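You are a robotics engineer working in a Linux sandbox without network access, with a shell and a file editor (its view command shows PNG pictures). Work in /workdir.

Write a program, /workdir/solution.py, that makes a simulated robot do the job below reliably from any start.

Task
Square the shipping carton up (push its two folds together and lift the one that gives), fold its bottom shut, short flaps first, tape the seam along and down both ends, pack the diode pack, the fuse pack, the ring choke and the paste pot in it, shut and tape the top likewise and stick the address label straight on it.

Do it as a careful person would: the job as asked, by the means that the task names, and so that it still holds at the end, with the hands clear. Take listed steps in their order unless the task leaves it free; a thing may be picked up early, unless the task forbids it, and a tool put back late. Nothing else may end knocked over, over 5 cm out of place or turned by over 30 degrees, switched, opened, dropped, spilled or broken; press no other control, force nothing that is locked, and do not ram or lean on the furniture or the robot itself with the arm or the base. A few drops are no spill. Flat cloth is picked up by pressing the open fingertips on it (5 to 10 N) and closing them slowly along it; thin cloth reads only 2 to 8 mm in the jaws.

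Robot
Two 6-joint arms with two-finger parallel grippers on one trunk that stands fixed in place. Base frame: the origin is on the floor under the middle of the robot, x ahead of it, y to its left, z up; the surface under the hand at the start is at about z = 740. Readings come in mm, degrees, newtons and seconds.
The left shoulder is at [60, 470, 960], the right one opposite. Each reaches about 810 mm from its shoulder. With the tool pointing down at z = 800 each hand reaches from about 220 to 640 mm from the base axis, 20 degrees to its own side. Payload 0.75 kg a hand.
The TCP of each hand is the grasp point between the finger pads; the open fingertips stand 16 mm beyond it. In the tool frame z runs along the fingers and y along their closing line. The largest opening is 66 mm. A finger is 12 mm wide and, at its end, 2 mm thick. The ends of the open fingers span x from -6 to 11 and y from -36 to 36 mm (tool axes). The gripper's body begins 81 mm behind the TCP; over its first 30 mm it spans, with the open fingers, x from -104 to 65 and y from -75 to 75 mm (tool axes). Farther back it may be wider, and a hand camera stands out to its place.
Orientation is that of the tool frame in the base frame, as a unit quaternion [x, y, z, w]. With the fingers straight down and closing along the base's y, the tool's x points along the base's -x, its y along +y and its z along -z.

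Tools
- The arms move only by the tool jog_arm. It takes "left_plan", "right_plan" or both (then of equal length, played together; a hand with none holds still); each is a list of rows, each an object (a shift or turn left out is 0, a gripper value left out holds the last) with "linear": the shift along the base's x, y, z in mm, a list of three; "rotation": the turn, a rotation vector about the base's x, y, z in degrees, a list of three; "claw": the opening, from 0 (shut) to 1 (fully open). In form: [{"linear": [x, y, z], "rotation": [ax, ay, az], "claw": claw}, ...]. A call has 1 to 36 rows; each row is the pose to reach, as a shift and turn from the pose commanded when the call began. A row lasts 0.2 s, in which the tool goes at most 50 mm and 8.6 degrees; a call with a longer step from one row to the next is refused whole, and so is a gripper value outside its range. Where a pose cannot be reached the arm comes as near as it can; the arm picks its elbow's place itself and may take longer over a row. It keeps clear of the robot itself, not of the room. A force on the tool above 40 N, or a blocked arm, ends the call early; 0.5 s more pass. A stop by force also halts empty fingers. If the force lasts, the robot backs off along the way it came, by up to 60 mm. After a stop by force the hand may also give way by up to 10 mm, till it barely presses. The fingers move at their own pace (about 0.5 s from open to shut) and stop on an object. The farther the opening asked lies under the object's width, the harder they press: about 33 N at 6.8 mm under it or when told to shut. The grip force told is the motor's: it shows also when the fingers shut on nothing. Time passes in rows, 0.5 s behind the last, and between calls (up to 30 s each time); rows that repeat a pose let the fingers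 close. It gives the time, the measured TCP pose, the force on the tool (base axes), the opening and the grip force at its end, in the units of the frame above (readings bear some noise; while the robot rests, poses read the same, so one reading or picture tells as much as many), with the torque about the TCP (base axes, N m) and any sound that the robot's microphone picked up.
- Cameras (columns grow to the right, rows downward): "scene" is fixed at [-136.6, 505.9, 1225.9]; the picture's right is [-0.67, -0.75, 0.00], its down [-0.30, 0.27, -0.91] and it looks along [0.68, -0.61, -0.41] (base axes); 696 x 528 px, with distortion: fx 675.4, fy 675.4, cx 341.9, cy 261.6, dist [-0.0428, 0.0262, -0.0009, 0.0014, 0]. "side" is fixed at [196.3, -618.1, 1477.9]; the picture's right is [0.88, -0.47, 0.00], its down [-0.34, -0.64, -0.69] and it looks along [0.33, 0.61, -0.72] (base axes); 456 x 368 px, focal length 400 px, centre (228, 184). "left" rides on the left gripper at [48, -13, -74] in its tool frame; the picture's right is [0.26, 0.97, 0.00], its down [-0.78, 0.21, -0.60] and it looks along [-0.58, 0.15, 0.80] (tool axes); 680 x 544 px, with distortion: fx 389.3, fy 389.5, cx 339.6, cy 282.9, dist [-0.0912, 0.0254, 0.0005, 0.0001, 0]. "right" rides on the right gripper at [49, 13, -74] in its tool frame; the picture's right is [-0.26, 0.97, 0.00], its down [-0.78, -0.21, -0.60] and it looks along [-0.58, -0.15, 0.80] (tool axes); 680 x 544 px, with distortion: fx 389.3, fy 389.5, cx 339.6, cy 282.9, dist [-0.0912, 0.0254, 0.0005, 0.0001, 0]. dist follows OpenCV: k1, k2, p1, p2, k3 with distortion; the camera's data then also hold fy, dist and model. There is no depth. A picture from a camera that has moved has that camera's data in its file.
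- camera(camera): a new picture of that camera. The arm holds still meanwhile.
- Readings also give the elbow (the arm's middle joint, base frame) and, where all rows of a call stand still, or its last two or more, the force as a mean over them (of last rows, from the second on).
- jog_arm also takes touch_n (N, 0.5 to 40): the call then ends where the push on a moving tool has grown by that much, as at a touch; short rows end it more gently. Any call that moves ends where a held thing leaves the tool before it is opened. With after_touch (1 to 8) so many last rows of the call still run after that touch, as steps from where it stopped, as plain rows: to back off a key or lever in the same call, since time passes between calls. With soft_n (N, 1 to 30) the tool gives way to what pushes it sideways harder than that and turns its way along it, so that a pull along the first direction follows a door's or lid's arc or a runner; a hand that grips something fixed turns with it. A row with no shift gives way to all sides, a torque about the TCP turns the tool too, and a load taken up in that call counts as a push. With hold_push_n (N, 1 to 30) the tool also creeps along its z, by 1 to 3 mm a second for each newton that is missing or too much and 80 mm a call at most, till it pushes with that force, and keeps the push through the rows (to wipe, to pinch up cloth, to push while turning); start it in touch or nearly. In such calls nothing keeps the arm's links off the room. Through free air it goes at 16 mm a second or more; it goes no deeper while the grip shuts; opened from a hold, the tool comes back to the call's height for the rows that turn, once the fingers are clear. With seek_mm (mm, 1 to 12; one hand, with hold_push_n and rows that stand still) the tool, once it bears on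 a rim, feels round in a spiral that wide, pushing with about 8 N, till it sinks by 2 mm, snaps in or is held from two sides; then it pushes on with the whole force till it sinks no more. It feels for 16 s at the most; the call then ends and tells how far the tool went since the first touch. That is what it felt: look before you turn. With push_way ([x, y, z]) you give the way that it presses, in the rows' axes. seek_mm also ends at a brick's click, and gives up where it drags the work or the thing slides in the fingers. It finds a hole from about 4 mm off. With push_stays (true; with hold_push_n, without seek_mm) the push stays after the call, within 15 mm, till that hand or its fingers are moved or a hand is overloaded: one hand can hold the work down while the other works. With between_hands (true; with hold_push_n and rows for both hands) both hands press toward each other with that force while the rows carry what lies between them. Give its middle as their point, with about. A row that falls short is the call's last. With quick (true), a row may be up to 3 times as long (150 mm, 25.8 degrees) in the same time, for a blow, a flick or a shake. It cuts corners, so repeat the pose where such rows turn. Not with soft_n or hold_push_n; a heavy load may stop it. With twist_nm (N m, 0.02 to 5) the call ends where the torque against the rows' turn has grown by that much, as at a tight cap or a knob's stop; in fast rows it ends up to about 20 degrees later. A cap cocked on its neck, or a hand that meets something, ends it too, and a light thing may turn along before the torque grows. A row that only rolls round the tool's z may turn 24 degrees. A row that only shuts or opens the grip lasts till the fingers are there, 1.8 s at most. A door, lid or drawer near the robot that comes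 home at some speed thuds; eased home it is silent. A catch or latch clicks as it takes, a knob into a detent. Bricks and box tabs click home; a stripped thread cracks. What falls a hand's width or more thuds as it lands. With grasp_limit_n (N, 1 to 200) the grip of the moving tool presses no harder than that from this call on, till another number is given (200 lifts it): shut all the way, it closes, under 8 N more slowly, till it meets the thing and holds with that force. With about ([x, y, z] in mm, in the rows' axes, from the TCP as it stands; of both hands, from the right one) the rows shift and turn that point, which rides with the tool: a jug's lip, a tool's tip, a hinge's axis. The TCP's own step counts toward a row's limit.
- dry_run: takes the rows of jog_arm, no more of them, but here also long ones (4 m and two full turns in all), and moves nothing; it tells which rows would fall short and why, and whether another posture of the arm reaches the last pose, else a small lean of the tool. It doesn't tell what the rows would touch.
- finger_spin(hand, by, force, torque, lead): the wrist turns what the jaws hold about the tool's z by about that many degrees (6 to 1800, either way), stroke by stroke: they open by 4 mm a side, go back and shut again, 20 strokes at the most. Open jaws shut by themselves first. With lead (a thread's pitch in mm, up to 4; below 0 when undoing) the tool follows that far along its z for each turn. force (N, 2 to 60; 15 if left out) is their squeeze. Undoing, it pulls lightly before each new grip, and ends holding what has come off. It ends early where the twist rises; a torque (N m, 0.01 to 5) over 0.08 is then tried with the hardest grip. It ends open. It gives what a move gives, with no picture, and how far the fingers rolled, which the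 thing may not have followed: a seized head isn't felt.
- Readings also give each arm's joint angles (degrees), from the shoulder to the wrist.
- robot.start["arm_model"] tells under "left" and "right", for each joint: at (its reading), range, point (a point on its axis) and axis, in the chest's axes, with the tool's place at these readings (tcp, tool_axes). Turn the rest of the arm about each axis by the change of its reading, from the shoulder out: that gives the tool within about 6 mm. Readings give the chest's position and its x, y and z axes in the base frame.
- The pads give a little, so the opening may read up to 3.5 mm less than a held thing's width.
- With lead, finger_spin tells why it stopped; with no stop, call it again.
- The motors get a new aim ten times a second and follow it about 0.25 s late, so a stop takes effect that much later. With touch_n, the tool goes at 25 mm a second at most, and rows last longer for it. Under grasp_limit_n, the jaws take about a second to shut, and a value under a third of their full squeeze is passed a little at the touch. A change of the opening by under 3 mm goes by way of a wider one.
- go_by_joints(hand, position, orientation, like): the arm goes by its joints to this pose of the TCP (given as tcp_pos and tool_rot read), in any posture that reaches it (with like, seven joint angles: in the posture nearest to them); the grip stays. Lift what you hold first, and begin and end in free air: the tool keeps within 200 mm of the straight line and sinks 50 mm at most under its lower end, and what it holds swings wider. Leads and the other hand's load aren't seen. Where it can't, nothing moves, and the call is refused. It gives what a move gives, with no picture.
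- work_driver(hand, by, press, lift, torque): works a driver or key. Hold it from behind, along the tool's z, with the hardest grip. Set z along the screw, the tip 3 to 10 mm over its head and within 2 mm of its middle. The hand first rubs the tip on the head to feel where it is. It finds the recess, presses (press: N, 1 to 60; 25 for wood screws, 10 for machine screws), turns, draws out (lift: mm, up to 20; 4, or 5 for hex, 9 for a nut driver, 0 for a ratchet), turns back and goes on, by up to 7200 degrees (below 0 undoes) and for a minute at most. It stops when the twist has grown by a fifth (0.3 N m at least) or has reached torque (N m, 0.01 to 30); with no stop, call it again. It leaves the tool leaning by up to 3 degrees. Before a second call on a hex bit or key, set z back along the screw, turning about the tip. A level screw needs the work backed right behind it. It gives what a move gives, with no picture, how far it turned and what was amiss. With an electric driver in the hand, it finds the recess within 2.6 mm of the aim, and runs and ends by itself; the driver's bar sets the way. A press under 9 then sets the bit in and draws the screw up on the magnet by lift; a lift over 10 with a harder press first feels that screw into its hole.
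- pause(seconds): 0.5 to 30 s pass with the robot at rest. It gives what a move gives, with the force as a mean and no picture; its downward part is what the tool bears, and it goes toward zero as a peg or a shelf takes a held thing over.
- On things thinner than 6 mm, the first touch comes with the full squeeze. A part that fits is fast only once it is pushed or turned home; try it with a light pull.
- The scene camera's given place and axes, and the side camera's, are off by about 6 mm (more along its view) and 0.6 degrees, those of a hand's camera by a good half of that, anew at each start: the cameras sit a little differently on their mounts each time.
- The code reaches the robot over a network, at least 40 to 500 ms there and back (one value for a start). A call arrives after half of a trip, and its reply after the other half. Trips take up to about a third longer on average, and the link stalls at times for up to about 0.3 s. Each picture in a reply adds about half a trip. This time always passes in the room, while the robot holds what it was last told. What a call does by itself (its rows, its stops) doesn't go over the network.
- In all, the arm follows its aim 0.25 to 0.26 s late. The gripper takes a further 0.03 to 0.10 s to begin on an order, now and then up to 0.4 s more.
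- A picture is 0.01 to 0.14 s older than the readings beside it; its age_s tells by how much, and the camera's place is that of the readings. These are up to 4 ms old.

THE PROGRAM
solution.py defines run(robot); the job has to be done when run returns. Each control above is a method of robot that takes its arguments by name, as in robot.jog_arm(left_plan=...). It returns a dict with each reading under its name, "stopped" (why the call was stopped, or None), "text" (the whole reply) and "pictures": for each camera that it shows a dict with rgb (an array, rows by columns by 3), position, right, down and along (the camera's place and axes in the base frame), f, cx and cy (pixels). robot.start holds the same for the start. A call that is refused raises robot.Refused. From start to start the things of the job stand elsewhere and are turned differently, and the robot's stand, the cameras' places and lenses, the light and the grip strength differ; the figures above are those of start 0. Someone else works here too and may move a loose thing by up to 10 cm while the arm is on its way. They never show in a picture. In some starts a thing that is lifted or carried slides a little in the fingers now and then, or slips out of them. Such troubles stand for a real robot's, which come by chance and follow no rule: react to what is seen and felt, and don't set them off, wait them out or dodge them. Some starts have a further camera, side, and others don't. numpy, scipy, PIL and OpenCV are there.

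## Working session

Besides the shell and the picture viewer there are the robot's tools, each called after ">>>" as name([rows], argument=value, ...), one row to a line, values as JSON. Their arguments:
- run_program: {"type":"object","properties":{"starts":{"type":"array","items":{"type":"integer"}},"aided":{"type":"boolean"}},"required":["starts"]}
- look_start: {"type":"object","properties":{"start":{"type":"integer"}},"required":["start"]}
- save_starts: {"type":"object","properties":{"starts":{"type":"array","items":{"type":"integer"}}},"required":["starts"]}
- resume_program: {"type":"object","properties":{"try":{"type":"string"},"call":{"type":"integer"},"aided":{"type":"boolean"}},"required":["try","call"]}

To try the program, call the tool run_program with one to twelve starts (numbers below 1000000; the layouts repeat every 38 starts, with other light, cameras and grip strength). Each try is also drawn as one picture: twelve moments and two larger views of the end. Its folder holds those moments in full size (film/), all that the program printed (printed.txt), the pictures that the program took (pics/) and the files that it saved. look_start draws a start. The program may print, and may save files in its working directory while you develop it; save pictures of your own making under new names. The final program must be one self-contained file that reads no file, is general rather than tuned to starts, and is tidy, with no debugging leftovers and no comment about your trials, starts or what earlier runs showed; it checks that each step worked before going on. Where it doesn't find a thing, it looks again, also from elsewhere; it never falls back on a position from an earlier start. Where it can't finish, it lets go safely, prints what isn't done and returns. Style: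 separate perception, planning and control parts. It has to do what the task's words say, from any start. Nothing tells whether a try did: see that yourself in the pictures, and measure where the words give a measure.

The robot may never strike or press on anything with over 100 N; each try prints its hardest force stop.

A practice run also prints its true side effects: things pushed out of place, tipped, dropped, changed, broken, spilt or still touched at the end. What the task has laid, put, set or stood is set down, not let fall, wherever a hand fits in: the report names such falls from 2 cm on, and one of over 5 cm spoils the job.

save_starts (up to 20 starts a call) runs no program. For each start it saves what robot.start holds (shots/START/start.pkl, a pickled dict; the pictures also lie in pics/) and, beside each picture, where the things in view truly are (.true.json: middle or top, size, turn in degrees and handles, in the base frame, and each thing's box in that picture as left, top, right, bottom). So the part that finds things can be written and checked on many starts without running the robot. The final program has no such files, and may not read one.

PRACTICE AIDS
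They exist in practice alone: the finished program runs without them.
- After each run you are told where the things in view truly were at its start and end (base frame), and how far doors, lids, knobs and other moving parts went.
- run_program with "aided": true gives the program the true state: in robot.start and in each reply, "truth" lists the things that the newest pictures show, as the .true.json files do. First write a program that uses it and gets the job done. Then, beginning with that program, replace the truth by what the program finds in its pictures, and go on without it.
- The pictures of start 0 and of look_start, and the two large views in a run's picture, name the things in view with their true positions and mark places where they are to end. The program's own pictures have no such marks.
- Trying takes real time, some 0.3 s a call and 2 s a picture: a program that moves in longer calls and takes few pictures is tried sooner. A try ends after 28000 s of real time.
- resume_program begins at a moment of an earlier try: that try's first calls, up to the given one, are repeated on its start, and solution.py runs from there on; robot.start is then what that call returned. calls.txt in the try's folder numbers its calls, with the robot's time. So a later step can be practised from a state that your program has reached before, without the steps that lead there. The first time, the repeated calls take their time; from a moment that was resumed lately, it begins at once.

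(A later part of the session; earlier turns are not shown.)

```bash
cd /workdir && sed -n 310,406p prog/d_stages.py; cat prog/d_planning.py
```

```text
    """Tool pose whose foremost fingertip corner, or the middle of such an edge, meets a face at the point."""
    depths = TIP @ rotation.T @ normal
    return with_tip_at(rotation, point, np.average(TIP, 0, np.exp((depths.min() - depths) / 0.4)))


def plan_carry(scene, start, goal):
    """A fingertip on each of two opposite walls. The right hand turns with the carton, so as not to brake it."""
    grip, half, roll = squeeze_frame(start, goal)
    way = carry_way(scene, start, goal)

    def left(value, carton, out):
        held = carton.frame @ grip
        follows, stance = value
        level = rot_z(yaw_of(held if follows else start.frame @ grip))
        return pivoting(level @ stance, apply(held, -(half + out) * X), -held[:3, 0])

    def right(stance, carton, out):
        return carton.frame @ grip @ pivoting(stance, (half + out) * X, X)

    turning = abs(wrap(yaw_of(goal.frame @ grip) - yaw_of(start.frame @ grip))) > 15
    rolls = (-180, -120, -60, 0, 60, 120)
    pivots = [(cost, (follows, stance)) for follows in ((1, 0) if turning else (1,))
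              for cost, stance in stances((180, 160, 200, 140, 220), (45, 35, 55, 65), rolls)]
    drivers = [(cost + abs(tilt) / 20, rot_x(tilt - roll / 2) @ stance) for tilt in (0, -15, 15, -30, 30)
               for cost, stance in stances((0,), (50, 40, 60), rolls)]
    cartons = [way[k] for k in (0, 0, 4, 7, 10, -1, -1)]
    plan = plan_hands(scene, list(zip(cartons, (20, 0, 0, 0, 0, 0, 20))), cartons,
                      Wish('left', left, pivots, standoff=30), Wish('right', right, drivers, standoff=30))
    return Plan(min(plan.score, passage(scene, way[1::2])), plan.tools)


def plan_tumble(scene, carton):
    """Where the carton is to be after the next quarter turn that brings its shut end down."""
    def scores(there):
        yield plan_carry(scene, carton, there).score
        if carton.standing:
            yield plan_carry(scene, there, tumbled(there, way)).score

    def tumbled(start, angle):
        return start.at(start.frame @ pose(rot_y(angle))).on(scene.table)

    found = []
    for way in (90, -90):
        if tumbled(carton, way).frame[2, 2] < 0.5:
            found.append(best_place(tumbled(carton, way), (), scores, 0))
    return max(found, key=lambda pair: pair[0])[1]


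@functools.cache
def pinches(index):
    """Grips on the edge of a flap, in its frame, each with a cost."""
    return [(abs(along) / 20 + abs(slant) / 15, pose(rot_x(slant) @ axes_from(-Z, side * Y), (BOARD / 2, along, FLAP - 15)))
            for along in ((0,) if index < 2 else (0, -40, 40)) for slant in (0, -18, 18, -35, 35, -50, 50) for side in (-1, 1)]


def plan_pinch(scene, way):
    """One hand holds a flap that stands straight out, and leads the carton along the way."""
    start = way[0]

    def tool(grip, carton):
        return carton.frame @ grip

    options = [(cost + 2 * (index < 2), inverse(start.frame) @ start.flap(index, 0) @ grip) for index in range(4)
               if abs(start.up[index]) < 15 and start.flap(index, 0)[2, 3] > scene.table + 40 for cost, grip in pinches(index)]
    return max((plan_hands(scene, [(carton,) for carton in way], way, Wish(hand, tool, options, 30)) for hand in HANDS[::-1]),
               key=lambda plan: plan.score)


def best_way(scene, start, goal):
    """The clearance on a way to the goal, and that way: over the bench, or with a quarter turn."""
    if start.standing == goal.standing:
        return best_slide(scene, start, goal)
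    way = carry_way(scene, start, goal)
    return passage(scene, way[1::2]), way


def reaching_scores(scene, start, goal):
    """How safely the carton gets from one place to another."""
    if goal is not start and start.pinchable:
        score, way = best_way(scene, start, goal)
        yield score
        yield plan_pinch(scene, way).score
    elif goal is not start and start.skew > 45:
        yield plan_carry(scene, start, goal).score
    elif goal is not start:
        yield best_slide(scene, start, goal)[0]


# ---- Folding. Flap 0 or 3 is the right hand's, flap 1 or 2 the left's.

SHORT_FLAP, LONG_FLAP = {'right': 0, 'left': 1}, {'right': 3, 'left': 2}


def on_flap(carton, index, radius=50):
    """The fingertip on the outside of a flap at any angle; the stance's azimuth counts from the wall's normal."""
    level = carton.walls()[index][0][:3, :3]
    hinged = functools.cache(functools.partial(carton.flap, index))
from b_models import *


# ======================================================================================
# Planning: clearances, free ways, and the choice among ways to hold the hand
# ======================================================================================

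JOINT_WEIGHT = np.array([1.5, 1.5, 1.2, 0.5, 0.6, 0.3])
AMPLE = 20.0           # a margin beyond which one way is as safe as another
STANDOFF = 45.0
FREE_ELBOW, LOADED_ELBOW = 48.0, 62.0    # a straighter arm reads its own weight as an overload


def block_gaps(centres, radii, blocks):
    """For each posture the least distance between its balls and the blocks."""
    least = np.full(centres.shape[:-2], np.inf)
    if centres.size == 0:
        return least
    cloud = centres.reshape(-1, 3)
    low, high = cloud.min(0) - 120, cloud.max(0) + 120
    for frame, half in blocks:
        reach = np.abs(frame[:3, :3]) @ half
        if (frame[:3, 3] - reach < high).all() and (frame[:3, 3] + reach > low).all():
            beyond = np.abs((centres - frame[:3, 3]) @ frame[:3, :3]) - half
            outside = np.maximum(beyond, 0)
            distance = np.sqrt(np.einsum('...i,...i', outside, outside))
            least = np.minimum(least, (np.where(distance > 0, distance, -5) - radii).min(-1))
    return least


def ball_gaps(centres, radii, others, other_radii):
    """For each posture the least distance between its balls and some other balls."""
    square = (centres ** 2).sum(-1)[..., None] + (others ** 2).sum(-1) - 2 * centres @ others.T
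    return ((np.sqrt(np.maximum(square, 0)) - other_radii).min(-1) - radii).min(-1)


def joint_margin(joints, elbow=FREE_ELBOW):
    """How far each posture keeps from the joints' ends, the wrist's singularity and a straight elbow."""
    low = JOINT_LOW + (0, 0, elbow - 12, 0, 6, 0)
    return np.nan_to_num(np.minimum(joints - low, JOINT_HIGH - joints).min(-1) - 5, nan=-99)


@dataclass
class Reach:
    """What a hand has to keep clear of along a row of poses.

    The whole hand clears the blocks; only its body clears those of near, which holds a list of
    blocks for each pose; other holds the other arm's balls for each pose.
    """
    hand: str
    blocks: list
    near: list = None
    gap: float = 0
    load: np.ndarray = field(default_factory=lambda: NO_BALLS)
    elbow: float = FREE_ELBOW
    other: list = None

    def margins(self, ways, steps=None):
        """The least margin, in mm or degrees, of each of several equally long rows of tool poses."""
        joints = postures(self.hand, np.array(ways))
        margin = joint_margin(joints, self.elbow).min(-1)
        margin[np.nan_to_num(np.abs(np.diff(joints, axis=1))).max((1, 2), initial=0) > 150] = -99
        chosen = np.flatnonzero(margin > -10)
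        front = np.vstack([finger_balls(round(self.gap)), self.load])
        for column, step in enumerate(steps or range(joints.shape[1])):
            centres, radii = arm_balls(self.hand, joints[chosen, column], np.vstack([front, body_balls(self.hand)]))
            gaps = block_gaps(centres, radii, self.blocks)
            if self.near:
                gaps = np.minimum(gaps, block_gaps(centres[:, len(front):], radii[len(front):], self.near[step]))
            if self.other:
                gaps = np.minimum(gaps, ball_gaps(centres, radii, *self.other[step]))
            margin[chosen] = np.minimum(margin[chosen], gaps)
            chosen = chosen[margin[chosen] > -10]
        return margin

    def best(self, tool, samples, options, standoff=0):
        """Of the options, each a cost and a value, the one whose poses tool(value, *sample) leave most margin.

        The hand comes in and leaves along its fingers by standoff. Returns the margin less the
        cost, and the function tool with that value filled in.
        """
        steps = [0, *range(len(samples)), len(samples) - 1]
        backs = np.zeros((len(steps), 1))
        backs[[0, -1]] = standoff
        kept = slice(None) if standoff else slice(1, -1)
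        best, options = (-np.inf, -np.inf, None), sorted(options, key=lambda option: option[0])
        for first in range(0, len(options), 24):
            costs, values = zip(*options[first:first + 24])
            if AMPLE - costs[0] <= best[0]:
                break
            ways = np.array([[tool(value, *sample) for sample in samples] for value in values])[:, steps]
            ways[..., :3, 3] -= backs * ways[..., :3, 2]
            margins = self.margins(ways[:, kept], steps[kept])
            scores = np.where(margins < 0, margins - 10, np.maximum(np.minimum(margins, AMPLE) - costs, margins / 10))
            pick = int(np.argmax(scores + margins / 100))
            best = max(best, (scores[pick], margins[pick], values[pick]), key=lambda found: found[:2])
        return best[0], functools.partial(tool, best[2])


def free_way(hand, start, goal, tool_balls, blocks, other, rng, berth=20.0):
    """Postures to pass through from start to goal; the berth shrinks only where an end lies closer."""
    def gaps(joints):
        centres, radii = arm_balls(hand, joints, tool_balls)
        return np.minimum(block_gaps(centres, radii, blocks), ball_gaps(centres, radii, *other))

    def span(difference):
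        return np.linalg.norm(difference * JOINT_WEIGHT, axis=-1)

    ends = np.array([start, goal])
    end_gaps = gaps(ends)

    def clear(a, b):
        joints = np.linspace(a, b, int(span(b - a) / 2) + 2)[1:]
        needed = np.minimum(berth, (end_gaps - 1 + 1.5 * span(joints[:, None] - ends)).min(1))
        return gaps(joints) > needed

    def grow(tree, toward):
        """Extends the tree; tells whether it grew and whether it got there."""
        nearest = int(np.argmin(span(np.array([node for node, _ in tree]) - toward)))
        node = tree[nearest][0]
        free = clear(node, toward)
        count = len(free) if free.all() else int(np.argmin(free)) - 1
        if count > 0:
            tree.append((node + (toward - node) * count / len(free), nearest))
        return count > 0, count == len(free)

    def to_root(tree):
        index, nodes = len(tree) - 1, []
        while index is not None:
            node, index = tree[index]
            nodes.append(node)
        return nodes

    def shortened(way):
        for _ in range(40):
            along = np.append(0, np.cumsum(span(np.diff(way, axis=0))))
            cut = np.sort(rng.uniform(-0.15, 1.15, 2).clip(0, 1)) * along[-1]
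            a, b = np.array([np.interp(cut, along, joint) for joint in way.T]).T
            if ((along > cut[0]) & (along < cut[1])).any() and clear(a, b).all():
                way = np.vstack([way[along < cut[0]], a, b, way[along > cut[1]]])
        return way

    if clear(start, goal).all():
        return ends
    trees = ([(start, None)], [(goal, None)])
    low = np.maximum(ends.min(0) - (25, 55, 10, 50, 50, 50), np.minimum(JOINT_LOW + (10, 10, 50, 10, 16, 10), ends.min(0)))
    high = np.minimum(ends.max(0) + (25, 10, 45, 50, 50, 50), np.maximum(JOINT_HIGH - 10, ends.max(0)))
    for attempt in range(300):
        first, second = trees[attempt % 2], trees[1 - attempt % 2]
        nearby = (first[rng.integers(len(first))][0] + rng.normal(0, 9, 6) / JOINT_WEIGHT).clip(low, high)
        if grow(first, nearby if attempt % 6 > 3 else low + rng.random(6) * (high - low))[0] and grow(second, first[-1][0])[1]:
            return shortened(np.array(to_root(trees[0])[::-1] + to_root(trees[1])[1:]))
    if berth > 6:
        return free_way(hand, start, goal, tool_balls, blocks, other, rng, berth / 2)
    raise Trouble(f'no free way for the {hand} arm')


def joint_rows(hand, way):
    """The way cut into postures that lie one row apart."""
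    rows = []
    for a, b in zip(way, way[1:]):
        for count in itertools.count(max(int(np.abs(b - a).max() / 10), 1)):
            part = np.linspace(a, b, count + 1)
            tools = [forward(hand, joints) for joints in part]
            if (np.max([apart(p, q) for p, q in zip(tools, tools[1:])], axis=0) < (30, 6.5)).all():
                break
        rows += list(part[1:])
    return rows
```

```bash
cd /workdir && sed -n 1,420p prog/f_job.py
```

```text
from e_control import *


# ======================================================================================
# The job. Every step looks, plans, acts and checks, and can be begun again from any state.
# ======================================================================================

REST = (20, -20, 120, 0, 70, 20)
CALIBRATION_POSTURES = {
    'left': ((50, 34, 76, -86, 25, -122), (51, 32, 71, -15, 49, 25), (66, 44, 76, -100, 72, -11), (56, 43, 68, -72, 40, 74),
             (51, 16, 82, 14, 26, 121), (29, -32, 134, 48, 27, 21), (80, 1, 135, -90, 63, 12)),
    'right': ((64, 37, 84, -82, 68, -112), (47, 29, 73, -55, 62, -12), (58, 42, 69, -65, 51, 120), (35, 25, 72, 10, 63, 24),
              (-6, 2, 111, 73, 48, 64), (44, -35, 154, -77, 22, 5), (65, -29, 144, -107, 35, -111))}
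VIEWPOINTS = ((0, 1), (35, 0.9), (-35, 1.25), (10, 1.6), (60, 1.1))    # swing round the thing, and share of the distance
GOOD_FIT, TRIES = 0.5, 5
NO_PUSH = wrench()


class Moved(Trouble):
    """A thing is no longer where it was seen."""


class Eyes:
    """Takes the cameras to the things and keeps the scene up to date."""

    def __init__(self, rig, scene):
        self.rig, self.scene = rig, scene
        self.other_states = ()

    def look(self, hand, point, swing=0, elevation=52, distance=340, steady=False):
        """A list with one view of the point, or an empty one if the camera cannot get there."""
        rig = self.rig
        plan = plan_look(self.scene, hand, rig[hand].mount, rig[OTHER[hand]].balls(), point,
                         toward_shoulder(hand, point) + swing, elevation, distance, steady)
        if plan.score < 0 or rig[hand].held:
            return []
        rig.travel(hand, plan.tools[hand](), FULL_GAP, hold=2)
        return [rig.picture(hand)]

    def find(self, name, near, hands, reach=130, swing=180, rise=0, distance=340, wanted=2, views=()):
        """The frame of a rigid thing, and the views that showed it."""
        views = list(views)
        for (side, far), hand in zip(VIEWPOINTS, itertools.cycle(hands)):
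            views += self.look(hand, apply(near, LOOKS[name].centre), side, 66, distance * far)
            frame, quality = locate(views[-2:], name, near, reach, swing, rise)
            if quality > LOOKS[name].good_fit:
                if len(views) >= wanted:
                    return frame, views
                near = frame
        raise Trouble(f'the {name} was not found')

    def confirm(self, hand, name, frame):
        """Looks once more from where the hand stands, just before it takes the thing."""
        found, quality = locate([self.rig.picture(hand)], name, frame, 0)
        if quality < 0.6 * LOOKS[name].good_fit or np.linalg.norm(apply(found, LOOKS[name].centre) - apply(frame, LOOKS[name].centre)) > 9:
            raise Moved(f'the {name} is not where it was seen')

    def see_carton(self, hands=HANDS, flaps=()):
        """Finds the carton anew; returns the views."""
        scene = self.scene
        for swing, far in VIEWPOINTS[:4]:
            views = [view for hand in hands for view in self.look(hand, scene.carton.middle, swing, 52, 420 * far)]
            fits = [locate_carton(views, state, flaps) for state in (scene.carton, *self.other_states)]
            carton, quality = max(fits, key=lambda found: found[1])
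            if quality > GOOD_FIT:
                scene.carton, self.other_states = carton, ()
                return views
        raise Trouble('the carton was not found')

    def see_inside(self, name):
        """Whether a look from above shows the good in the carton."""
        carton = self.scene.carton
        views = self.look('right', carton.middle, 0, 90, 280, steady=True)
        plane = [(x, y, GOODS[name][2] - SHORT_HINGE) for x in range(-96, 97, 4) for y in range(-66, 67, 4)]
        return bool(views) and share_of(views, LOOKS[name].colour, apply(carton.frame, plane)) > 0.015

    def confirm_carton(self, *hands):
        if any(disagreement(self.rig.picture(hand), self.scene.carton, self.scene.edge) > 0.1 for hand in hands):
            raise Moved('the carton is not where it was seen')


class Job:
    def __init__(self, robot):
        self.scene = Scene()
        self.rig = Rig(robot, self.scene)
        self.eyes = Eyes(self.rig, self.scene)
        self.tries = 0
        self.wary = True
        self.gun_home = None
        self.taped = self.label_laid = False

    def stages(self):
        def closing(end):
            return [(f'folding the short {end} flaps', self.fold_short_flaps),
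                    (f'folding the long {end} flaps', self.fold_long_flaps), (f'taping the {end}', self.tape)]

        return [('calibrating the cameras', self.calibrate), ('finding the things', self.survey),
                ('opening the carton', self.open_carton), ('squaring the carton', self.overbend),
                ('standing the carton up', self.stand_up), *closing('bottom'), ('turning the carton over', self.turn_over),
                *((f'packing the {name}', functools.partial(self.pack, name)) for name in GOODS),
                *closing('top'), ('sticking the label on', self.stick_label)]

    def attempt(self, stage):
        """Does a step; after trouble the hands are drawn back, the carton is found anew and it is tried again."""
        self.tries, surprises = 0, 0
        for attempt in itertools.count():
            self.wary = surprises < 2
            try:
                if attempt:
                    self.recover()
                return stage()
            except Moved as trouble:
                print(trouble)
                surprises += 1
            except (Trouble, self.rig.robot.Refused) as trouble:
                print(trouble)
                self.tries += 1
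                if self.tries >= TRIES:
                    raise Trouble(trouble) from trouble

    # ---- Common moves

    def rest(self, *hands):
        for hand in hands:
            self.rig.travel(hand, REST)

    def approach(self, poses, gaps, back=STANDOFF, check=True):
        """Brings the hands along their fingers to poses by the carton, after a last look at it."""
        for hand, tool in poses.items():
            self.rig.travel(hand, backed(tool, back), gaps[hand], hold=1)
        if check and self.wary:
            self.eyes.confirm_carton(*poses)
        self.rig.move(step=15, hold=1, **poses)
        self.rig.settle(*poses)

    def leave(self, *hands, back=STANDOFF):
        self.rig.move(step=15, pushes=dict.fromkeys(hands, NO_PUSH), **{hand: backed(self.rig[hand].goal, back) for hand in hands})

    def lift_off(self, hand, shift):
        """Eases a downward push before the hand rises, so that it drags nothing along."""
        goal = self.rig[hand].goal
        self.rig.move(step=4, pushes={hand: NO_PUSH}, **{hand: shifted(goal, 12 * Z)})
        self.rig.move(step=12, **{hand: shifted(goal, shift)})

    def withdraw(self):
        """Frees the hands from whatever they touch. The gun is put back while the left hand still holds the carton."""
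        rig = self.rig
        for hand in HANDS[::-1]:
            arm = rig[hand]
            if arm.held and not holds(arm):
                self.scene.lose(arm.held[0], arm.tool @ inverse(arm.held[1]))
                arm.release()
            arm.ease()
            if not arm.held:
                rig.stay(3, gaps={hand: min(arm.gap + 14, FULL_GAP) if arm.gap > arm.opening + 1 else arm.opening})
            for _ in range(4):
                goal = plan_retreat(self.scene, hand, arm.goal, arm.opening, arm.load, rig[OTHER[hand]].balls())
                if goal is None:
                    break
                rig.move(step=12, **{hand: goal})
            if arm.held and arm.held[0] == 'gun':
                self.return_gun()

    def recover(self):
        self.withdraw()
        carton = self.scene.carton
        if carton is not None and self.scene.gun is not None:
            self.eyes.see_carton(flaps=(2, 3) if carton.standing else ())

    def give_up(self):
        """Sets down what the hands hold and takes them away."""
        self.withdraw()
        for hand in HANDS:
            if self.rig[hand].held:
                self.set_aside(hand)
        self.rest(*HANDS)

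    # ---- Getting to know the room

    def calibrate(self):
        rig, views = self.rig, {hand: [] for hand in HANDS}
        self.rest('right')
        for hand in HANDS:
            for posture in CALIBRATION_POSTURES[hand]:
                rig.travel(hand, posture + rig.rng.uniform(-1, 1, 6) * (3, 0, 0, 6, 6, 12) * (self.tries > 0), hold=3)
                views[hand].append(rig.picture(hand))
            self.rest(hand)
        found, spots, doubt = calibrate(views['left'] + views['right'])
        if doubt > 0.6:
            raise Trouble('the pictures do not agree')
        self.scene.card = find_card(spots, self.scene.table)
        for hand in HANDS:
            rig[hand].recalibrate(*found[hand], table_tint(views[hand]))

    def find_feeder(self, near, reach):
        scene = self.scene
        scene.label, views = self.eyes.find('label', near, ('left',), reach, 50, 3, 300)
        scene.feeder = scene.label @ pose(None, (26, 0, -FEEDER_SIZE[2]))
        return views

    def survey(self):
        scene, eyes = self.scene, self.eyes
        views = self.find_feeder(flat_pose(350, 130, scene.table + FEEDER_SIZE[2], 0), 200)
        scene.table = scene.feeder[2, 3]
        scene.tray, over_tray = eyes.find('tray', flat_pose(575, 190, scene.table, 0), ('left',), 170)
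        for name in GOODS:
            near = shifted(scene.tray, TRAY_FLOOR * Z)
            frame, quality = locate(over_tray, name, near, 95)
            scene.goods[name] = frame if quality > LOOKS[name].good_fit else eyes.find(name, near, ('left',), 110, distance=260)[0]
        middle, over_carton = eyes.find('flat carton', flat_pose(460, -160, scene.table, -90), HANDS, 180, distance=420)
        gun, over_gun = eyes.find('gun', flat_pose(625, -540, scene.table + GUN_HALF, 0), ('right',), 180, 40, distance=400)
        scene.edge = find_edge(views + over_carton + over_gun, scene.table)
        scene.carton, scene.gun = flat_carton(giving_way(over_carton, middle)), gun

    def shove_feeder(self, shift):
        rig, scene = self.rig, self.scene
        plan = plan_shove(scene, shift)
        if plan.score < 0:
            raise Trouble('the label feeder is out of reach')
        (hand, tool), = plan.tools.items()
        self.rest(OTHER[hand])
        self.approach(plan.poses(0, 15), {hand: FULL_GAP}, 30, check=False)
        rig.move(step=5, **{hand: tool(0, 0)})
        for share in np.linspace(0, 1, int(np.linalg.norm(shift) / 50) + 2)[1:]:
            rig.move(step=8, pushes={hand: 4 * unit(shift)}, **{hand: tool(share, 0)})
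            if apart(rig[hand].tool, rig[hand].goal)[0] > 35:
                raise Trouble('the label feeder does not slide')
        rig.move(step=8, pushes={hand: NO_PUSH}, **{hand: tool(1, 25)})
        self.leave(hand, back=30)
        scene.label = shifted(scene.label, shift)

    # ---- Moving the carton

    def bring(self, scores, seeds):
        """Moves the carton until it stands where scores(scene, carton) are good."""
        scene = self.scene
        for moving in (3, 6, 9, 12, 12, 12):
            start = scene.carton
            score, goal = best_place(start, seeds, lambda there: itertools.chain(scores(scene, there), reaching_scores(scene, start, there)), moving)
            if score < 0:
                raise Trouble('there is no room for the carton')
            if goal is start:
                return start
            self.drag(goal) if start.skew < 45 else self.draw(goal) if start.pinchable else self.carry(goal)
            self.eyes.see_carton()
            seeds = [(*goal.middle[:2], yaw_of(goal.frame))]
        raise Trouble('the carton does not go where it is led')

    def drag(self, goal):
        """Slides the flat carton toward the goal: with both hands, or without a turn with the right one alone."""
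        rig, scene = self.rig, self.scene
        _, way = best_slide(scene, scene.carton, goal)
        straight = slides(scene.carton, scene.carton.moved(goal.middle - scene.carton.middle, 0))[0]
        for way, hands in [(way[:count], HANDS) for count in (7, 5, 3)] + [(straight[:count], ('right',)) for count in (7, 5, 3)]:
            plan = plan_drag(scene, way, hands)
            if min(plan.score, passage(scene, way)) > 0:
                break
        else:
            raise Trouble('the flat carton is out of reach')
        self.approach({hand: shifted(tool, 12 * Z) for hand, tool in plan.poses(way[0]).items()}, dict.fromkeys(hands, 0))
        rig.move(step=5, hold=2, pushes=dict.fromkeys(hands, -11 * Z), **plan.poses(way[0]))
        for before, after in itertools.pairwise(way[::2]):
            goals = plan.poses(after)
            rig.stay(2, pushes={hand: 5 * unit((goals[hand] - plan.tools[hand](before))[:3, 3] + 1e-6 * Z) - 11 * Z for hand in hands})
            rig.move(step=8, hold=1, **goals)
        scene.carton = way[-1]
        rig.move(step=6, pushes=dict.fromkeys(hands, NO_PUSH), **{hand: shifted(rig[hand].tool, 12 * Z) for hand in hands})
        self.leave(*hands)

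    def draw(self, goal):
        """Leads the open carton by one of its flaps."""
        rig, scene = self.rig, self.scene
        start = scene.carton
        _, way = best_way(scene, start, goal)
        plan = plan_pinch(scene, way)
        if plan.score < 0:
            raise Trouble('no hand can lead the carton there')
        (hand, tool), = plan.tools.items()
        self.rest(OTHER[hand])
        self.approach(plan.poses(start), {hand: 30})
        rig.stay(4, gaps={hand: 0})
        if rig[hand].gap < 0.8:
            rig.stay(2, gaps={hand: 30})
            raise Trouble('the fingers missed the flap')
        self.eyes.other_states = (start, goal)
        rig.move(step=14, turning=4, **{hand: [shifted(tool(carton), 2 * Z) for carton in way]})
        rig.move(hold=2, **{hand: tool(goal)})
        scene.carton = goal
        rig.stay(3, gaps={hand: 26})
        self.leave(hand)

    def carry(self, goal):
        """Takes the carton between both hands to the goal."""
        rig, scene = self.rig, self.scene
        start = scene.carton
        plan, way = plan_carry(scene, start, goal), carry_way(scene, start, goal)
        if plan.score < 0:
            raise Trouble('the hands cannot carry the carton there')
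        grip, *_ = squeeze_frame(start, goal)

        def squeeze(carton):
            across = (carton.frame @ grip)[:3, 0]
            return {hand: -SIDE[hand] * 7 * across for hand in HANDS}

        self.approach(plan.poses(start, 20), dict.fromkeys(HANDS, 0), 30)
        rig.move(step=8, **plan.poses(start, 0))
        rig.stay(4, pushes=squeeze(start))
        self.eyes.other_states = (start, goal)
        for part in (way[1:6], way[6:10], way[10:-1]):
            rig.move(step=12, pushes=squeeze(part[-1]), **plan.ways([(carton, 0) for carton in part]))
            scene.carton = min((start, goal), key=lambda state: apart(state.frame, part[-1].frame)[1])
        rig.move(step=4, hold=2, **plan.poses(goal.at(shifted(goal.frame, -2 * Z)), 0))
        scene.carton = goal
        rig.move(step=6, pushes=dict.fromkeys(HANDS, NO_PUSH), **plan.poses(goal, 20))
        self.leave(*HANDS, back=30)

    # ---- Squaring up

    def open_carton(self):
        rig, scene = self.rig, self.scene
        if scene.carton.skew > 12:
            return
        scene.carton = replace(scene.carton, skew=FLAT)
        carton = self.bring(squaring_scores, grid((400, 450, 500), (-90, -150, -210, -270), (-90, -70, -110)))
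        plan, along = plan_opening(scene, carton), carton.footing()[:3, 0]
        self.approach({hand: shifted(tool, Z * (scene.table + 6 - lowest(tool))) for hand, tool in plan.poses(FLAT, 12).items()},
                      dict.fromkeys(HANDS, 0), 30)
        rig.feel_down(*HANDS)
        level = {hand: lowest(rig[hand].tool) - scene.table for hand in HANDS}
        level['right'] += (0, 1.2, -1, 2, 0)[self.tries]

        def poses(skew, out):
            return {hand: shifted(tool, Z * (level[hand] - (hand == 'left'))) for hand, tool in plan.poses(skew, out).items()}

        def pushes(force):
            return {'left': 0.75 * force * along, 'right': -force * along}

        def span():
            return np.linalg.norm(apply(rig['left'].tool, FINGERTIP) - apply(rig['right'].tool, FINGERTIP))

        force = (17, 17, 19, 19, 15)[self.tries]
        rig.move(step=4, hold=1, **poses(FLAT, 9))
        rig.settle('right', within=0.8)
        rig.move(step=4, hold=1, **poses(FLAT, 0))
        rig.stay(8, pushes=pushes(force))
        flat_span = span()
        for skew in (10, 25):
            rig.move(step=5, hold=1, **poses(skew, 0))
        if span() > flat_span - 3.5:
            rig.move(step=8, **poses(FLAT, 0))
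            rig.move(step=4, pushes=pushes(0), **poses(FLAT, 12))
            raise Trouble('the fold did not give')
        for skew, share in ((35, 0.85), (45, 0.68), (55, 0.45), (60, 0.35)):
            rig.move(step=8, pushes=pushes(share * force), **poses(skew, 0))
        rig.move(step=12, pushes=pushes(0), **{hand: [poses(45, 2)[hand], poses(20, 20)[hand]] for hand in HANDS})
        scene.table += (level['left'] + level['right']) / 2
        scene.carton = replace(carton, skew=21).on(scene.table)
        self.leave(*HANDS, back=30)
        self.eyes.see_carton()
        if scene.carton.skew <= 12:
            raise Trouble('the carton fell flat again')

    def overbend(self):
        """Bends the walls past the square, so that they spring back to it."""
        rig, scene = self.rig, self.scene
        self.open_carton()
        carton = scene.carton
        if carton.skew < 85:
            plan = plan_overbend(scene, carton)
            if plan.score < -14:
                raise Trouble('the hands cannot reach the opened carton')
            footing, wall = carton.footing(), plan.tools['right']
            first = max(10, carton.skew - 12)
            pin = plan.tools['left'](first, 165, BOARD)
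            self.approach({'left': shifted(pin, 5 * Z), 'right': wall(first, 165, BOARD)}, dict.fromkeys(HANDS, 0), 35)
            rig.move(step=6, hold=1, pushes={'left': -14 * Z}, left=pin, right=wall(first, 150, BOARD))
            arc = [(angle, 133, max(BOARD, 20 - (angle - first - 10) / 3)) for angle in np.arange(first + 15, 136, 5)]
            rig.move(step=12, right=[wall(*station) for station in arc])
            rig.move(step=6, pushes={'right': -3 * footing[:3, :3] @ unit(X + Z)}, right=wall(141, 133, BOARD))
            rig.wait(16)
            rig.move(step=12, pushes={'right': NO_PUSH}, right=[wall(angle, 133, BOARD) for angle in range(130, 70, -10)] + [wall(60, 150, 30)])
            scene.carton = replace(carton, skew=90)
            self.leave(*HANDS)
            self.eyes.see_carton()
        if scene.carton.skew < 85:
            raise Trouble('the carton is not square yet')

    def stand_up(self):
        scene = self.scene
        if scene.carton.lying:
            self.overbend()
            start = scene.carton
            _, goal = best_place(stood_up(scene, start, 430), grid((380, 430, 480), (-60, -120, -180), (-90, -70)),
                                 lambda there: itertools.chain(short_flap_scores(scene, there), reaching_scores(scene, start, there)), 0)
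            self.draw(goal)
            self.eyes.see_carton()
        if not scene.carton.standing:
            raise Trouble('the carton does not stand on its flaps')

    def turn_over(self):
        """Two quarter turns, end over end."""
        scene = self.scene
        for _ in range(3):
            if scene.carton.frame[2, 2] < -0.5:
                scene.carton = Carton(scene.carton.frame @ pose(rot_y(180)), up=UPRIGHT, down=SHUT)
                self.taped = False
            if scene.carton.up == UPRIGHT:
                return
            self.carry(plan_tumble(scene, scene.carton))
            self.eyes.see_carton()
        raise Trouble('the carton did not turn over')

    # ---- Folding

    def fold_short_flaps(self):
        rig, scene = self.rig, self.scene
        carton = self.bring(short_flap_scores, grid((380, 430, 480), (-60, -120, -180), (-90, -70, -110)))
        plan = plan_short_flaps(scene, carton)
        self.approach(plan.poses(0, 20), dict.fromkeys(HANDS, 0))
        rig.move(step=6, **plan.poses(0, 0))
```

```bash
cd /workdir && sed -n 420,820p prog/f_job.py
```

```text
        rig.move(step=6, **plan.poses(0, 0))
        for first, last, force in ((0, 30, 2), (30, 60, 3), (60, 90, 4), (90, 120, 4), (120, 142.5, 4)):
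            rig.move(pushes={hand: -force * carton.flap(SHORT_FLAP[hand], last)[:3, 0] for hand in HANDS},
                     **plan.ways([(angle, 0) for angle in np.arange(first + 7.5, last + 1, 7.5)]))
        rig.wait(12)
        rig.move(pushes=dict.fromkeys(HANDS, NO_PUSH), **plan.ways([(angle, 0) for angle in np.arange(135, 59, -7.5)]))
        scene.carton = replace(carton.skewed(90), up=(73, 73, 0, 0))
        self.leave(*HANDS, back=60)
        self.eyes.see_carton(flaps=(0, 1))
        if min(scene.carton.up[:2]) < 50:
            raise Trouble('a short flap sprang back')
        scene.carton = replace(scene.carton, up=(73, 73, 0, 0))

    def fold_long_flap(self, hand, tool, forces, bracing):
        """Folds the hand's long flap flat, while the other hand bears down with the force bracing."""
        rig, carton, first = self.rig, self.scene.carton, 0
        rig.move(step=6, **{hand: tool(0)})
        for last, force in forces:
            normal = carton.flap(LONG_FLAP[hand], last)[:3, 0]
            rig.move(pushes={hand: -force * normal, OTHER[hand]: force * normal * (1, 1, 0) - bracing * Z},
                     **{hand: [tool(angle) for angle in np.arange(first + 7.5, last + 1, 7.5)], OTHER[hand]: rig[OTHER[hand]].goal})
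            if apart(rig[hand].tool, rig[hand].goal)[0] > 20:
                raise Trouble('a long flap jams')
            first = last
        rig.stay(3, pushes={hand: -14 * Z})
        if lowest(rig[hand].tool) > carton.top + 12:
            raise Trouble('a long flap does not go down')

    def wedge_short_flaps(self, spread):
        """The right fingers spread between the edges of the short flaps and take them down."""
        rig, arm = self.rig, self.rig['right']
        rig.move(step=12, hold=1, right=spread(47))
        rig.settle('right')
        rig.stay(3, gaps={'right': 54})
        for height, force in ((40, 7), (33, 10), (27, 10), (23, 10), (22, 14), (22, 18), (22, 21)):
            rig.move(step=3, hold=1, pushes={'right': -force * Z}, right=spread(height))
            tip = apply(inverse(self.scene.carton.frame) @ arm.tool, FINGERTIP)[2]
            if tip + wedge_depth(LENGTH - 2 * FLAP, arm.gap) < SHORT_HINGE - 0.5:
                return rig.move(hold=1, pushes={'right': -6 * Z}, right=spread(tip))
        raise Trouble('the short flaps do not go down')

    def fold_long_flaps(self):
        rig, scene = self.rig, self.scene
        if min(scene.carton.up[2:]) < 32:
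            carton = self.bring(long_flap_scores, grid((370, 420, 470), (-70, -120, -170), (0, -20, 20)))
            first = plan_first_long_flap(scene, carton)
            spread, fold = functools.partial(first.tools['right'], 0, 0), first.tools['left']
            rig.travel('right', spread(130), 46)
            self.approach({'left': fold(0, 20, 0)}, {'left': 0})
            self.wedge_short_flaps(spread)
            self.fold_long_flap('left', lambda angle: fold(angle, 0, 0), ((30, 3), (60, 4), (97.5, 8)), 3)
            scene.carton = replace(carton, up=(90, 90, 90, 0))
            rig.stay(3, gaps={'right': 30}, pushes={'right': NO_PUSH})
            rig.move(right=spread(140))
            second = plan_second_long_flap(scene, carton, rig['left'].goal).tools['right']
            self.approach({'right': second(0, 20)}, {'right': 0}, check=False)
            self.fold_long_flap('right', lambda angle: second(angle, 0), ((15, 2), (30, 3), (60, 4), (97.5, 8)), 14)
            rig.wait(12)
            back = np.arange(90, 40, -7.5)
            rig.move(pushes=dict.fromkeys(HANDS, NO_PUSH), left=[fold(angle, 0, 0) for angle in back], right=[second(angle, 0) for angle in back])
            scene.carton = replace(carton, up=(88, 88, 52, 52))
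            self.leave(*HANDS, back=60)
            self.eyes.see_carton(flaps=(2, 3))
        if min(scene.carton.up[2:]) < 32:
            raise Trouble('a long flap sprang back')

    # ---- Taping

    def fetch_gun(self):
        rig, scene = self.rig, self.scene
        scene.gun, _ = self.eyes.find('gun', scene.gun, ('right',), swing=180 if self.gun_home is not None else 40, distance=330, wanted=1)
        plan = plan_raising(scene, scene.gun)
        if plan.score < 0:
            raise Trouble('the gun cannot be raised where it lies')
        raised = plan.tools['right']
        rig.travel('right', backed(raised(0), 80), 44, hold=2)
        if self.wary:
            self.eyes.confirm('right', 'gun', scene.gun)
        rig.move(step=15, hold=1, right=backed(raised(0), 12))
        rig.settle('right')
        rig.move(step=4, hold=1, right=raised(0))
        self.gun_home = scene.gun if self.gun_home is None else self.gun_home
        self.close('right', 'gun', GUN_GRIP)
        for shares, force in ((np.arange(1, 7) / 16, 2), (np.arange(7, 17) / 16, 3)):
            rig.move(pushes={'right': force * Z}, right=[raised(share) for share in shares])
        hanging = shifted(raised(1), 45 * Z)
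        rig.move(step=12, pushes={'right': gun_wrench(hanging, 0 * Z)}, right=hanging)
        self.check_hold(rig['right'])

    def return_gun(self):
        rig, scene, arm = self.rig, self.scene, self.rig['right']
        raised = plan_raising(scene, self.gun_home).tools['right']
        over = shifted(raised(1), 45 * Z)
        if arm.goal[2, 3] > over[2, 3] - 20:
            rig.move(right=gun_way(scene, arm.goal, over, arm.load))
        upright = min(1, np.degrees(np.arcsin(-(arm.goal @ inverse(GUN_GRIP))[2, 0].clip(-1, 0))) / 88)
        for shares, force in ((np.linspace(upright, upright * 0.4, 10), 4), (np.linspace(upright * 0.4, 0, 7), 1)):
            rig.move(step=15, pushes={'right': force * Z}, right=[raised(share) for share in shares])
        rig.stay(4, gaps={'right': 44}, pushes={'right': NO_PUSH})
        arm.release()
        scene.gun = self.gun_home
        self.leave('right', back=80)
        scene.gun, _ = self.eyes.find('gun', scene.gun, ('right',), distance=330, wanted=1)
        distance, angle = apart(scene.gun, self.gun_home)
        if distance > 35 or angle > 20:
            raise Trouble('the gun is not back in its place')
        self.gun_home = None

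    def press_top(self, spot, gap, force):
        """The left hand comes down on the long flaps and keeps them shut."""
        self.rig.travel('left', shifted(spot, 30 * Z), gap, hold=1)
        self.rig.move(step=6, hold=3, pushes={'left': -force * Z}, left=spot)
        self.check_shut('left')

    def check_shut(self, hand):
        if lowest(self.rig[hand].tool) > self.scene.carton.top + 9:
            raise Trouble('the long flaps do not lie flat')

    def shut_seam(self):
        """The right hand shuts the long flaps, and the left one takes them over."""
        rig, scene, carton = self.rig, self.scene, self.scene.carton
        spot = plan_pressing(scene, carton, plan_taping(scene, carton), False).tools['left']()
        right = plan_shutting(scene, carton, spot).tools['right']
        self.rest('left')
        rig.travel('right', right(70), FULL_GAP, hold=1)
        if self.wary:
            self.eyes.confirm_carton('right')
        rig.settle('right')
        rig.move(step=6, hold=3, pushes={'right': -20 * Z}, right=right(0))
        self.check_shut('right')
        scene.carton = replace(carton, up=SHUT)
        self.press_top(spot, FULL_GAP, 22)
        rig.move(step=10, pushes={'right': NO_PUSH}, right=[right(0), right(70)])

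    def roll_tape(self):
        rig, scene, arm = self.rig, self.scene, self.rig['right']
        carton = scene.carton
        taping, ahead = plan_taping(scene, carton), seam_frame(carton)[:3, 0]
        gun = taping.tools['right']

        def roll(force, *stations, step=5, hold=0):
            rig.move(step, 3, hold, pushes={'right': gun_wrench(gun(*stations[-1]), force)}, right=[gun(*station) for station in stations])
            self.check_hold(arm)

        def press(way, force, *station):
            """Returns the push that makes the roller bear on an end wall with that force; much more would twist the gun."""
            push = 4.0
            for _ in range(6):
                roll(push * way, station, step=3, hold=2)
                lack = force - roller_force(arm.tool, arm.moment, way)
                if lack < 0.3:
                    break
                push += min(lack, 2.5)
            return push * way

        def lay(force, station):
            """Rolls on to the station; tells whether tape was heard to be laid."""
            heard = len(rig.heard)
            roll(force, station, step=4)
            if 'snap' in rig.heard:
                raise Trouble('the tape tore')
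            return 'rip' in rig.heard[heard:]

        def height():
            return (inverse(seam_frame(carton)) @ arm.tool @ inverse(GUN_GRIP))[2, 3]

        def lay_top(*spots):
            """The roller is aimed at the height where it rests, and lower if the tape does not stick."""
            for along, share in spots:
                station = (along, height(), share)
                if not any(lay(-force * Z, station) for force in (13, 18, 23)):
                    raise Trouble('the tape does not stick to the flaps')

        def lay_near_end(force):
            """Rolls down the near wall until the tape is long enough, or is cut."""
            sag = np.clip(-9 - height(), -10, 10)
            roll(0 * Z, (131, sag - 19, 1))
            rig.heard = ''
            push = press(-ahead, force, 116, sag - 19, 1)
            for depth in (29, 39, 48):
                roll(push if 'rip' in rig.heard else push - depth / 25 * ahead, (116, sag - depth, 1), step=4)
                if 'snap' in rig.heard:
                    break
            if 'rip' not in rig.heard or height() > -33:
                raise Trouble('the tape does not take on the near end')
            if 'snap' in rig.heard:
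                roll(0 * Z, (140, sag - depth, 1), (150, -30, 0.3), step=12)
            else:
                roll(-2 * ahead, (116, sag - depth, 0.3))
                roll(0 * Z, (150, -30, 0.3), step=12)

        rig.move(right=gun_way(scene, arm.goal, gun(-140, -40, 0, 110), arm.load))
        rig.heard = ''
        for force in (5.1, 5.8, 6.5):
            roll(0 * Z, (-135, -40, 0), step=20, hold=1)
            rig.settle('right')
            if lay(press(ahead, force, -116, -40, 0), (-116, -8, 0)):
                break
        else:
            raise Trouble('the tape does not take on the far end')
        roll(0 * Z, (-119, -4, 0), (-114, 22, 0), (-92, 20, 0), step=4)
        roll(-13 * Z, (-92, 8, 0), step=3, hold=2)
        lay_top((-50, 0), (-5, 0))
        self.lift_off('left', 50 * Z + 10 * ahead)
        self.press_top(plan_pressing(scene, carton, taping, True).tools['left'](), 0, 20)
        lay_top((45, 0.05), (94, 0.1))
        roll(0 * Z, (100, 20, 0.1), step=3)
        roll(0 * Z, (118, 22, 1), (131, 9, 1), (131, -9, 1), step=6, hold=1)
        lay_near_end(force)
        roll(0 * Z, (170, 60, 0.1), step=15)

    def tape(self):
        rig, scene = self.rig, self.scene
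        if not self.taped:
            self.fold_long_flaps()
            self.bring(taping_scores, grid((370, 420), (-70, -120, -170), (0,)))
            self.shut_seam()
            self.eyes.see_carton(('right',))
            self.fetch_gun()
            self.roll_tape()
            self.taped = True
            self.lift_off('left', 50 * Z)
        elif self.gun_home is not None:
            self.fetch_gun()
        if rig['right'].held:
            self.return_gun()
        views = self.eyes.see_carton(flaps=(2, 3))
        if min(scene.carton.up[2:]) < 75 or share_of(views, tape_colour, apply(seam_frame(scene.carton), np.outer(np.linspace(-90, 90, 40), X))) < 0.85:
            self.taped = False
            raise Trouble('the seam is not taped shut')
        scene.carton = replace(scene.carton, up=SHUT)

    # ---- Packing

    def close(self, hand, name, grip):
        """Shuts the jaws on a thing, which from then on rides with the hand."""
        arm = self.rig[hand]
        self.rig.stay(5, gaps={hand: 0})
        arm.hold(name, grip)
        if not holds(arm):
            arm.release()
            self.rig.stay(3, gaps={hand: FULL_GAP})
            raise Trouble(f'the fingers missed the {name}')
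        self.scene.take(name)

    @staticmethod
    def check_hold(arm):
        if not holds(arm):
            raise Trouble(f'the {arm.held[0]} slipped from the fingers')

    def find_good(self, hand, name):
        """Looks for the good where it was, on the tray or on the bench."""
        scene = self.scene
        frame = scene.goods[name]
        for reach in (125, 30):
            frame[2, 3] = scene.floor_at(frame[:3, 3])
            frame, _ = self.eyes.find(name, frame, (hand,), reach, distance=240, wanted=1)
            if scene.floor_at(frame[:3, 3]) == frame[2, 3]:
                break
        scene.goods[name] = frame

    def take(self, hand, name, grips):
        rig, scene = self.rig, self.scene
        plan, grip = plan_taking(scene, hand, name, scene.goods[name], grips)
        if plan.score < 0:
            raise Trouble(f'the {name} is out of reach')
        tool = plan.tools[hand]
        rig.travel(hand, backed(tool(0), 55), taking_gap(name), hold=2)
        if self.wary:
            self.eyes.confirm(hand, name, scene.goods[name])
        rig.settle(hand)
        rig.move(step=10, hold=1, **{hand: tool(0)})
        rig.settle(hand)
        self.close(hand, name, grip)
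        rig.move(step=12, **{hand: tool(50)})
        self.check_hold(rig[hand])

    def set_aside(self, hand):
        """Sets the held thing down where both hands can reach it."""
        rig, scene, arm = self.rig, self.scene, self.rig[hand]
        name, grip = arm.held
        plan = plan_handover(scene, name, [(0, grip)], hand)
        if plan.score < 0:
            raise Trouble(f'there is no room to set the {name} down')
        tool = plan.tools[hand]
        rig.travel(hand, tool(50))
        rig.move(step=8, hold=2, **{hand: tool(-2)})
        self.check_hold(arm)
        rig.stay(4, gaps={hand: taking_gap(name)})
        arm.release()
        scene.lose(name, tool(0) @ inverse(grip))
        self.leave(hand, back=55)

    def fetch_good(self, name):
        """Gets the good into the right hand, by way of the left one if it lies too far off."""
        rig, scene, grips = self.rig, self.scene, [(0, packing_grip(name))]
        if not rig['left'].held:
            self.bring(functools.partial(packing_scores, names=list(scene.goods)), grid((400, 460, 520), (-220, -280, -340), (0, -45, -90)))
            if plan_taking(scene, 'right', name, scene.goods[name], grips)[0].score < 0:
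                self.rest('right')
                self.find_good('left', name)
                self.take('left', name, handover_grips(scene, name))
        if rig['left'].held:
            self.set_aside('left')
        self.rest('left')
        self.find_good('right', name)
        self.take('right', name, grips)

    def put_in(self, name):
        rig, arm = self.rig, self.rig['right']
        plan = plan_placing(self.scene, self.scene.carton, name)
        if plan.score < 0:
            self.set_aside('right')
            raise Trouble('the hand cannot reach into the carton')
        tool = plan.tools['right']
        rig.travel('right', tool(170), hold=2)
        if self.wary:
            self.eyes.confirm_carton('right')
        rig.settle('right')
        rig.move(step=12, hold=1, right=tool(36))
        rig.move(step=6, turning=3, hold=2, right=[tool(16), tool(0)])
        self.check_hold(arm)
        rig.stay(4, gaps={'right': GOODS[name][1] + 7})
        arm.release()
        rig.move(step=12, turning=4, right=[tool(16), tool(36), tool(170)])

    def pack(self, name):
        rig, scene = self.rig, self.scene
        if name in scene.goods and scene.carton.covers(scene.goods[name][:3, 3]):
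            scene.take(name)
        if name in scene.goods or rig['left'].held:
            self.fetch_good(name)
        if rig['right'].held:
            self.put_in(name)
        self.eyes.see_carton(('right',))
        if not self.eyes.see_inside(name):
            raise Trouble(f'the {name} is not in the carton')

    # ---- Labelling

    def peel_label(self):
        rig, scene = self.rig, self.scene
        self.find_feeder(scene.label, 120)
        plan = plan_peeling(scene)
        if plan.score < 0:
            raise Trouble('the label is out of reach')
        tool = plan.tools['left']()
        rig.travel('left', backed(tool, 45), 26, hold=2)
        if self.wary:
            self.eyes.confirm('left', 'label', scene.label)
        rig.move(step=6, hold=1, left=tool)
        rig.settle('left')
        self.close('left', 'label', inverse(scene.label) @ tool)
        rig.move(step=10, left=[shifted(tool, 20 * Z - 5 * scene.feeder[:3, 0]), shifted(tool, 80 * Z), shifted(tool, 170 * Z)])

    def stick_label(self):
        rig, scene = self.rig, self.scene
        if not self.label_laid:
            if not rig['left'].held:
                self.bring(labelling_scores, grid((380, 430, 480), (-70, -130, -190), (0, -25, -50)))
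                self.rest('right')
                self.peel_label()
            plan = plan_laying(scene, scene.carton)
            lay, dab = (lambda *station: plan.tools['left'](station, None)), (lambda *spot: plan.tools['right'](None, spot))
            rig.travel('right', dab(70, -70, 60), 0, hold=1)
            rig.move(left=[shifted(lay(-40, 110, 40), 50 * Z), lay(-20, 110, 40)])
            if self.wary:
                self.eyes.confirm_carton('right')
            rig.settle('left')
            rig.move(step=5, hold=2, left=[lay(*station) for station in ((-12, 76, 40), (-22, 58, 38), (-34, 35, 36), (-41, 15, 35), (-42, 7, 35))])
            rig.move(step=10, right=[dab(40, 0, 30), dab(40, 0, 1)])
            rig.stay(4, pushes={'right': -8 * Z})
            rig.stay(4, gaps={'left': 10})
            rig['left'].release()
            self.label_laid = True
            rig.move(step=4, left=lay(-75, 14, 35))
            rig.move(left=lay(-110, 70, 35))
            for last, spot in itertools.pairwise(((40, 0), (0, 0), (-44, 0), (-44, 25), (-44, -25), (0, -25), (44, -25), (44, 25), (0, 25))):
                rig.move(step=12, pushes={'right': NO_PUSH}, right=dab(*last, 14))
                rig.move(step=12, right=[dab(*spot, 14), dab(*spot, 2)])
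                rig.move(hold=2, pushes={'right': -6 * Z}, right=dab(*spot, 0))
            rig.move(step=12, pushes={'right': NO_PUSH}, right=dab(*spot, 60))
        views = self.eyes.see_carton()
        found, quality = locate(views, 'label', label_place(scene.carton), 60, 40)
        if quality < GOOD_FIT or abs(wrap(yaw_of(found) - yaw_of(scene.carton.frame), 180)) > 10:
            raise Trouble('the label does not sit straight on the carton')
        self.rest(*HANDS)


def run(robot):
    job = Job(robot)
    stages = job.stages()
    for index, (name, stage) in enumerate(stages):
        try:
            job.attempt(stage)
        except Trouble:
            print('Not done:', ', '.join(name for name, _ in stages[index:]))
            with contextlib.suppress(Trouble, robot.Refused):
                job.give_up()
            return
    print('The carton is packed, taped and labelled.')
```

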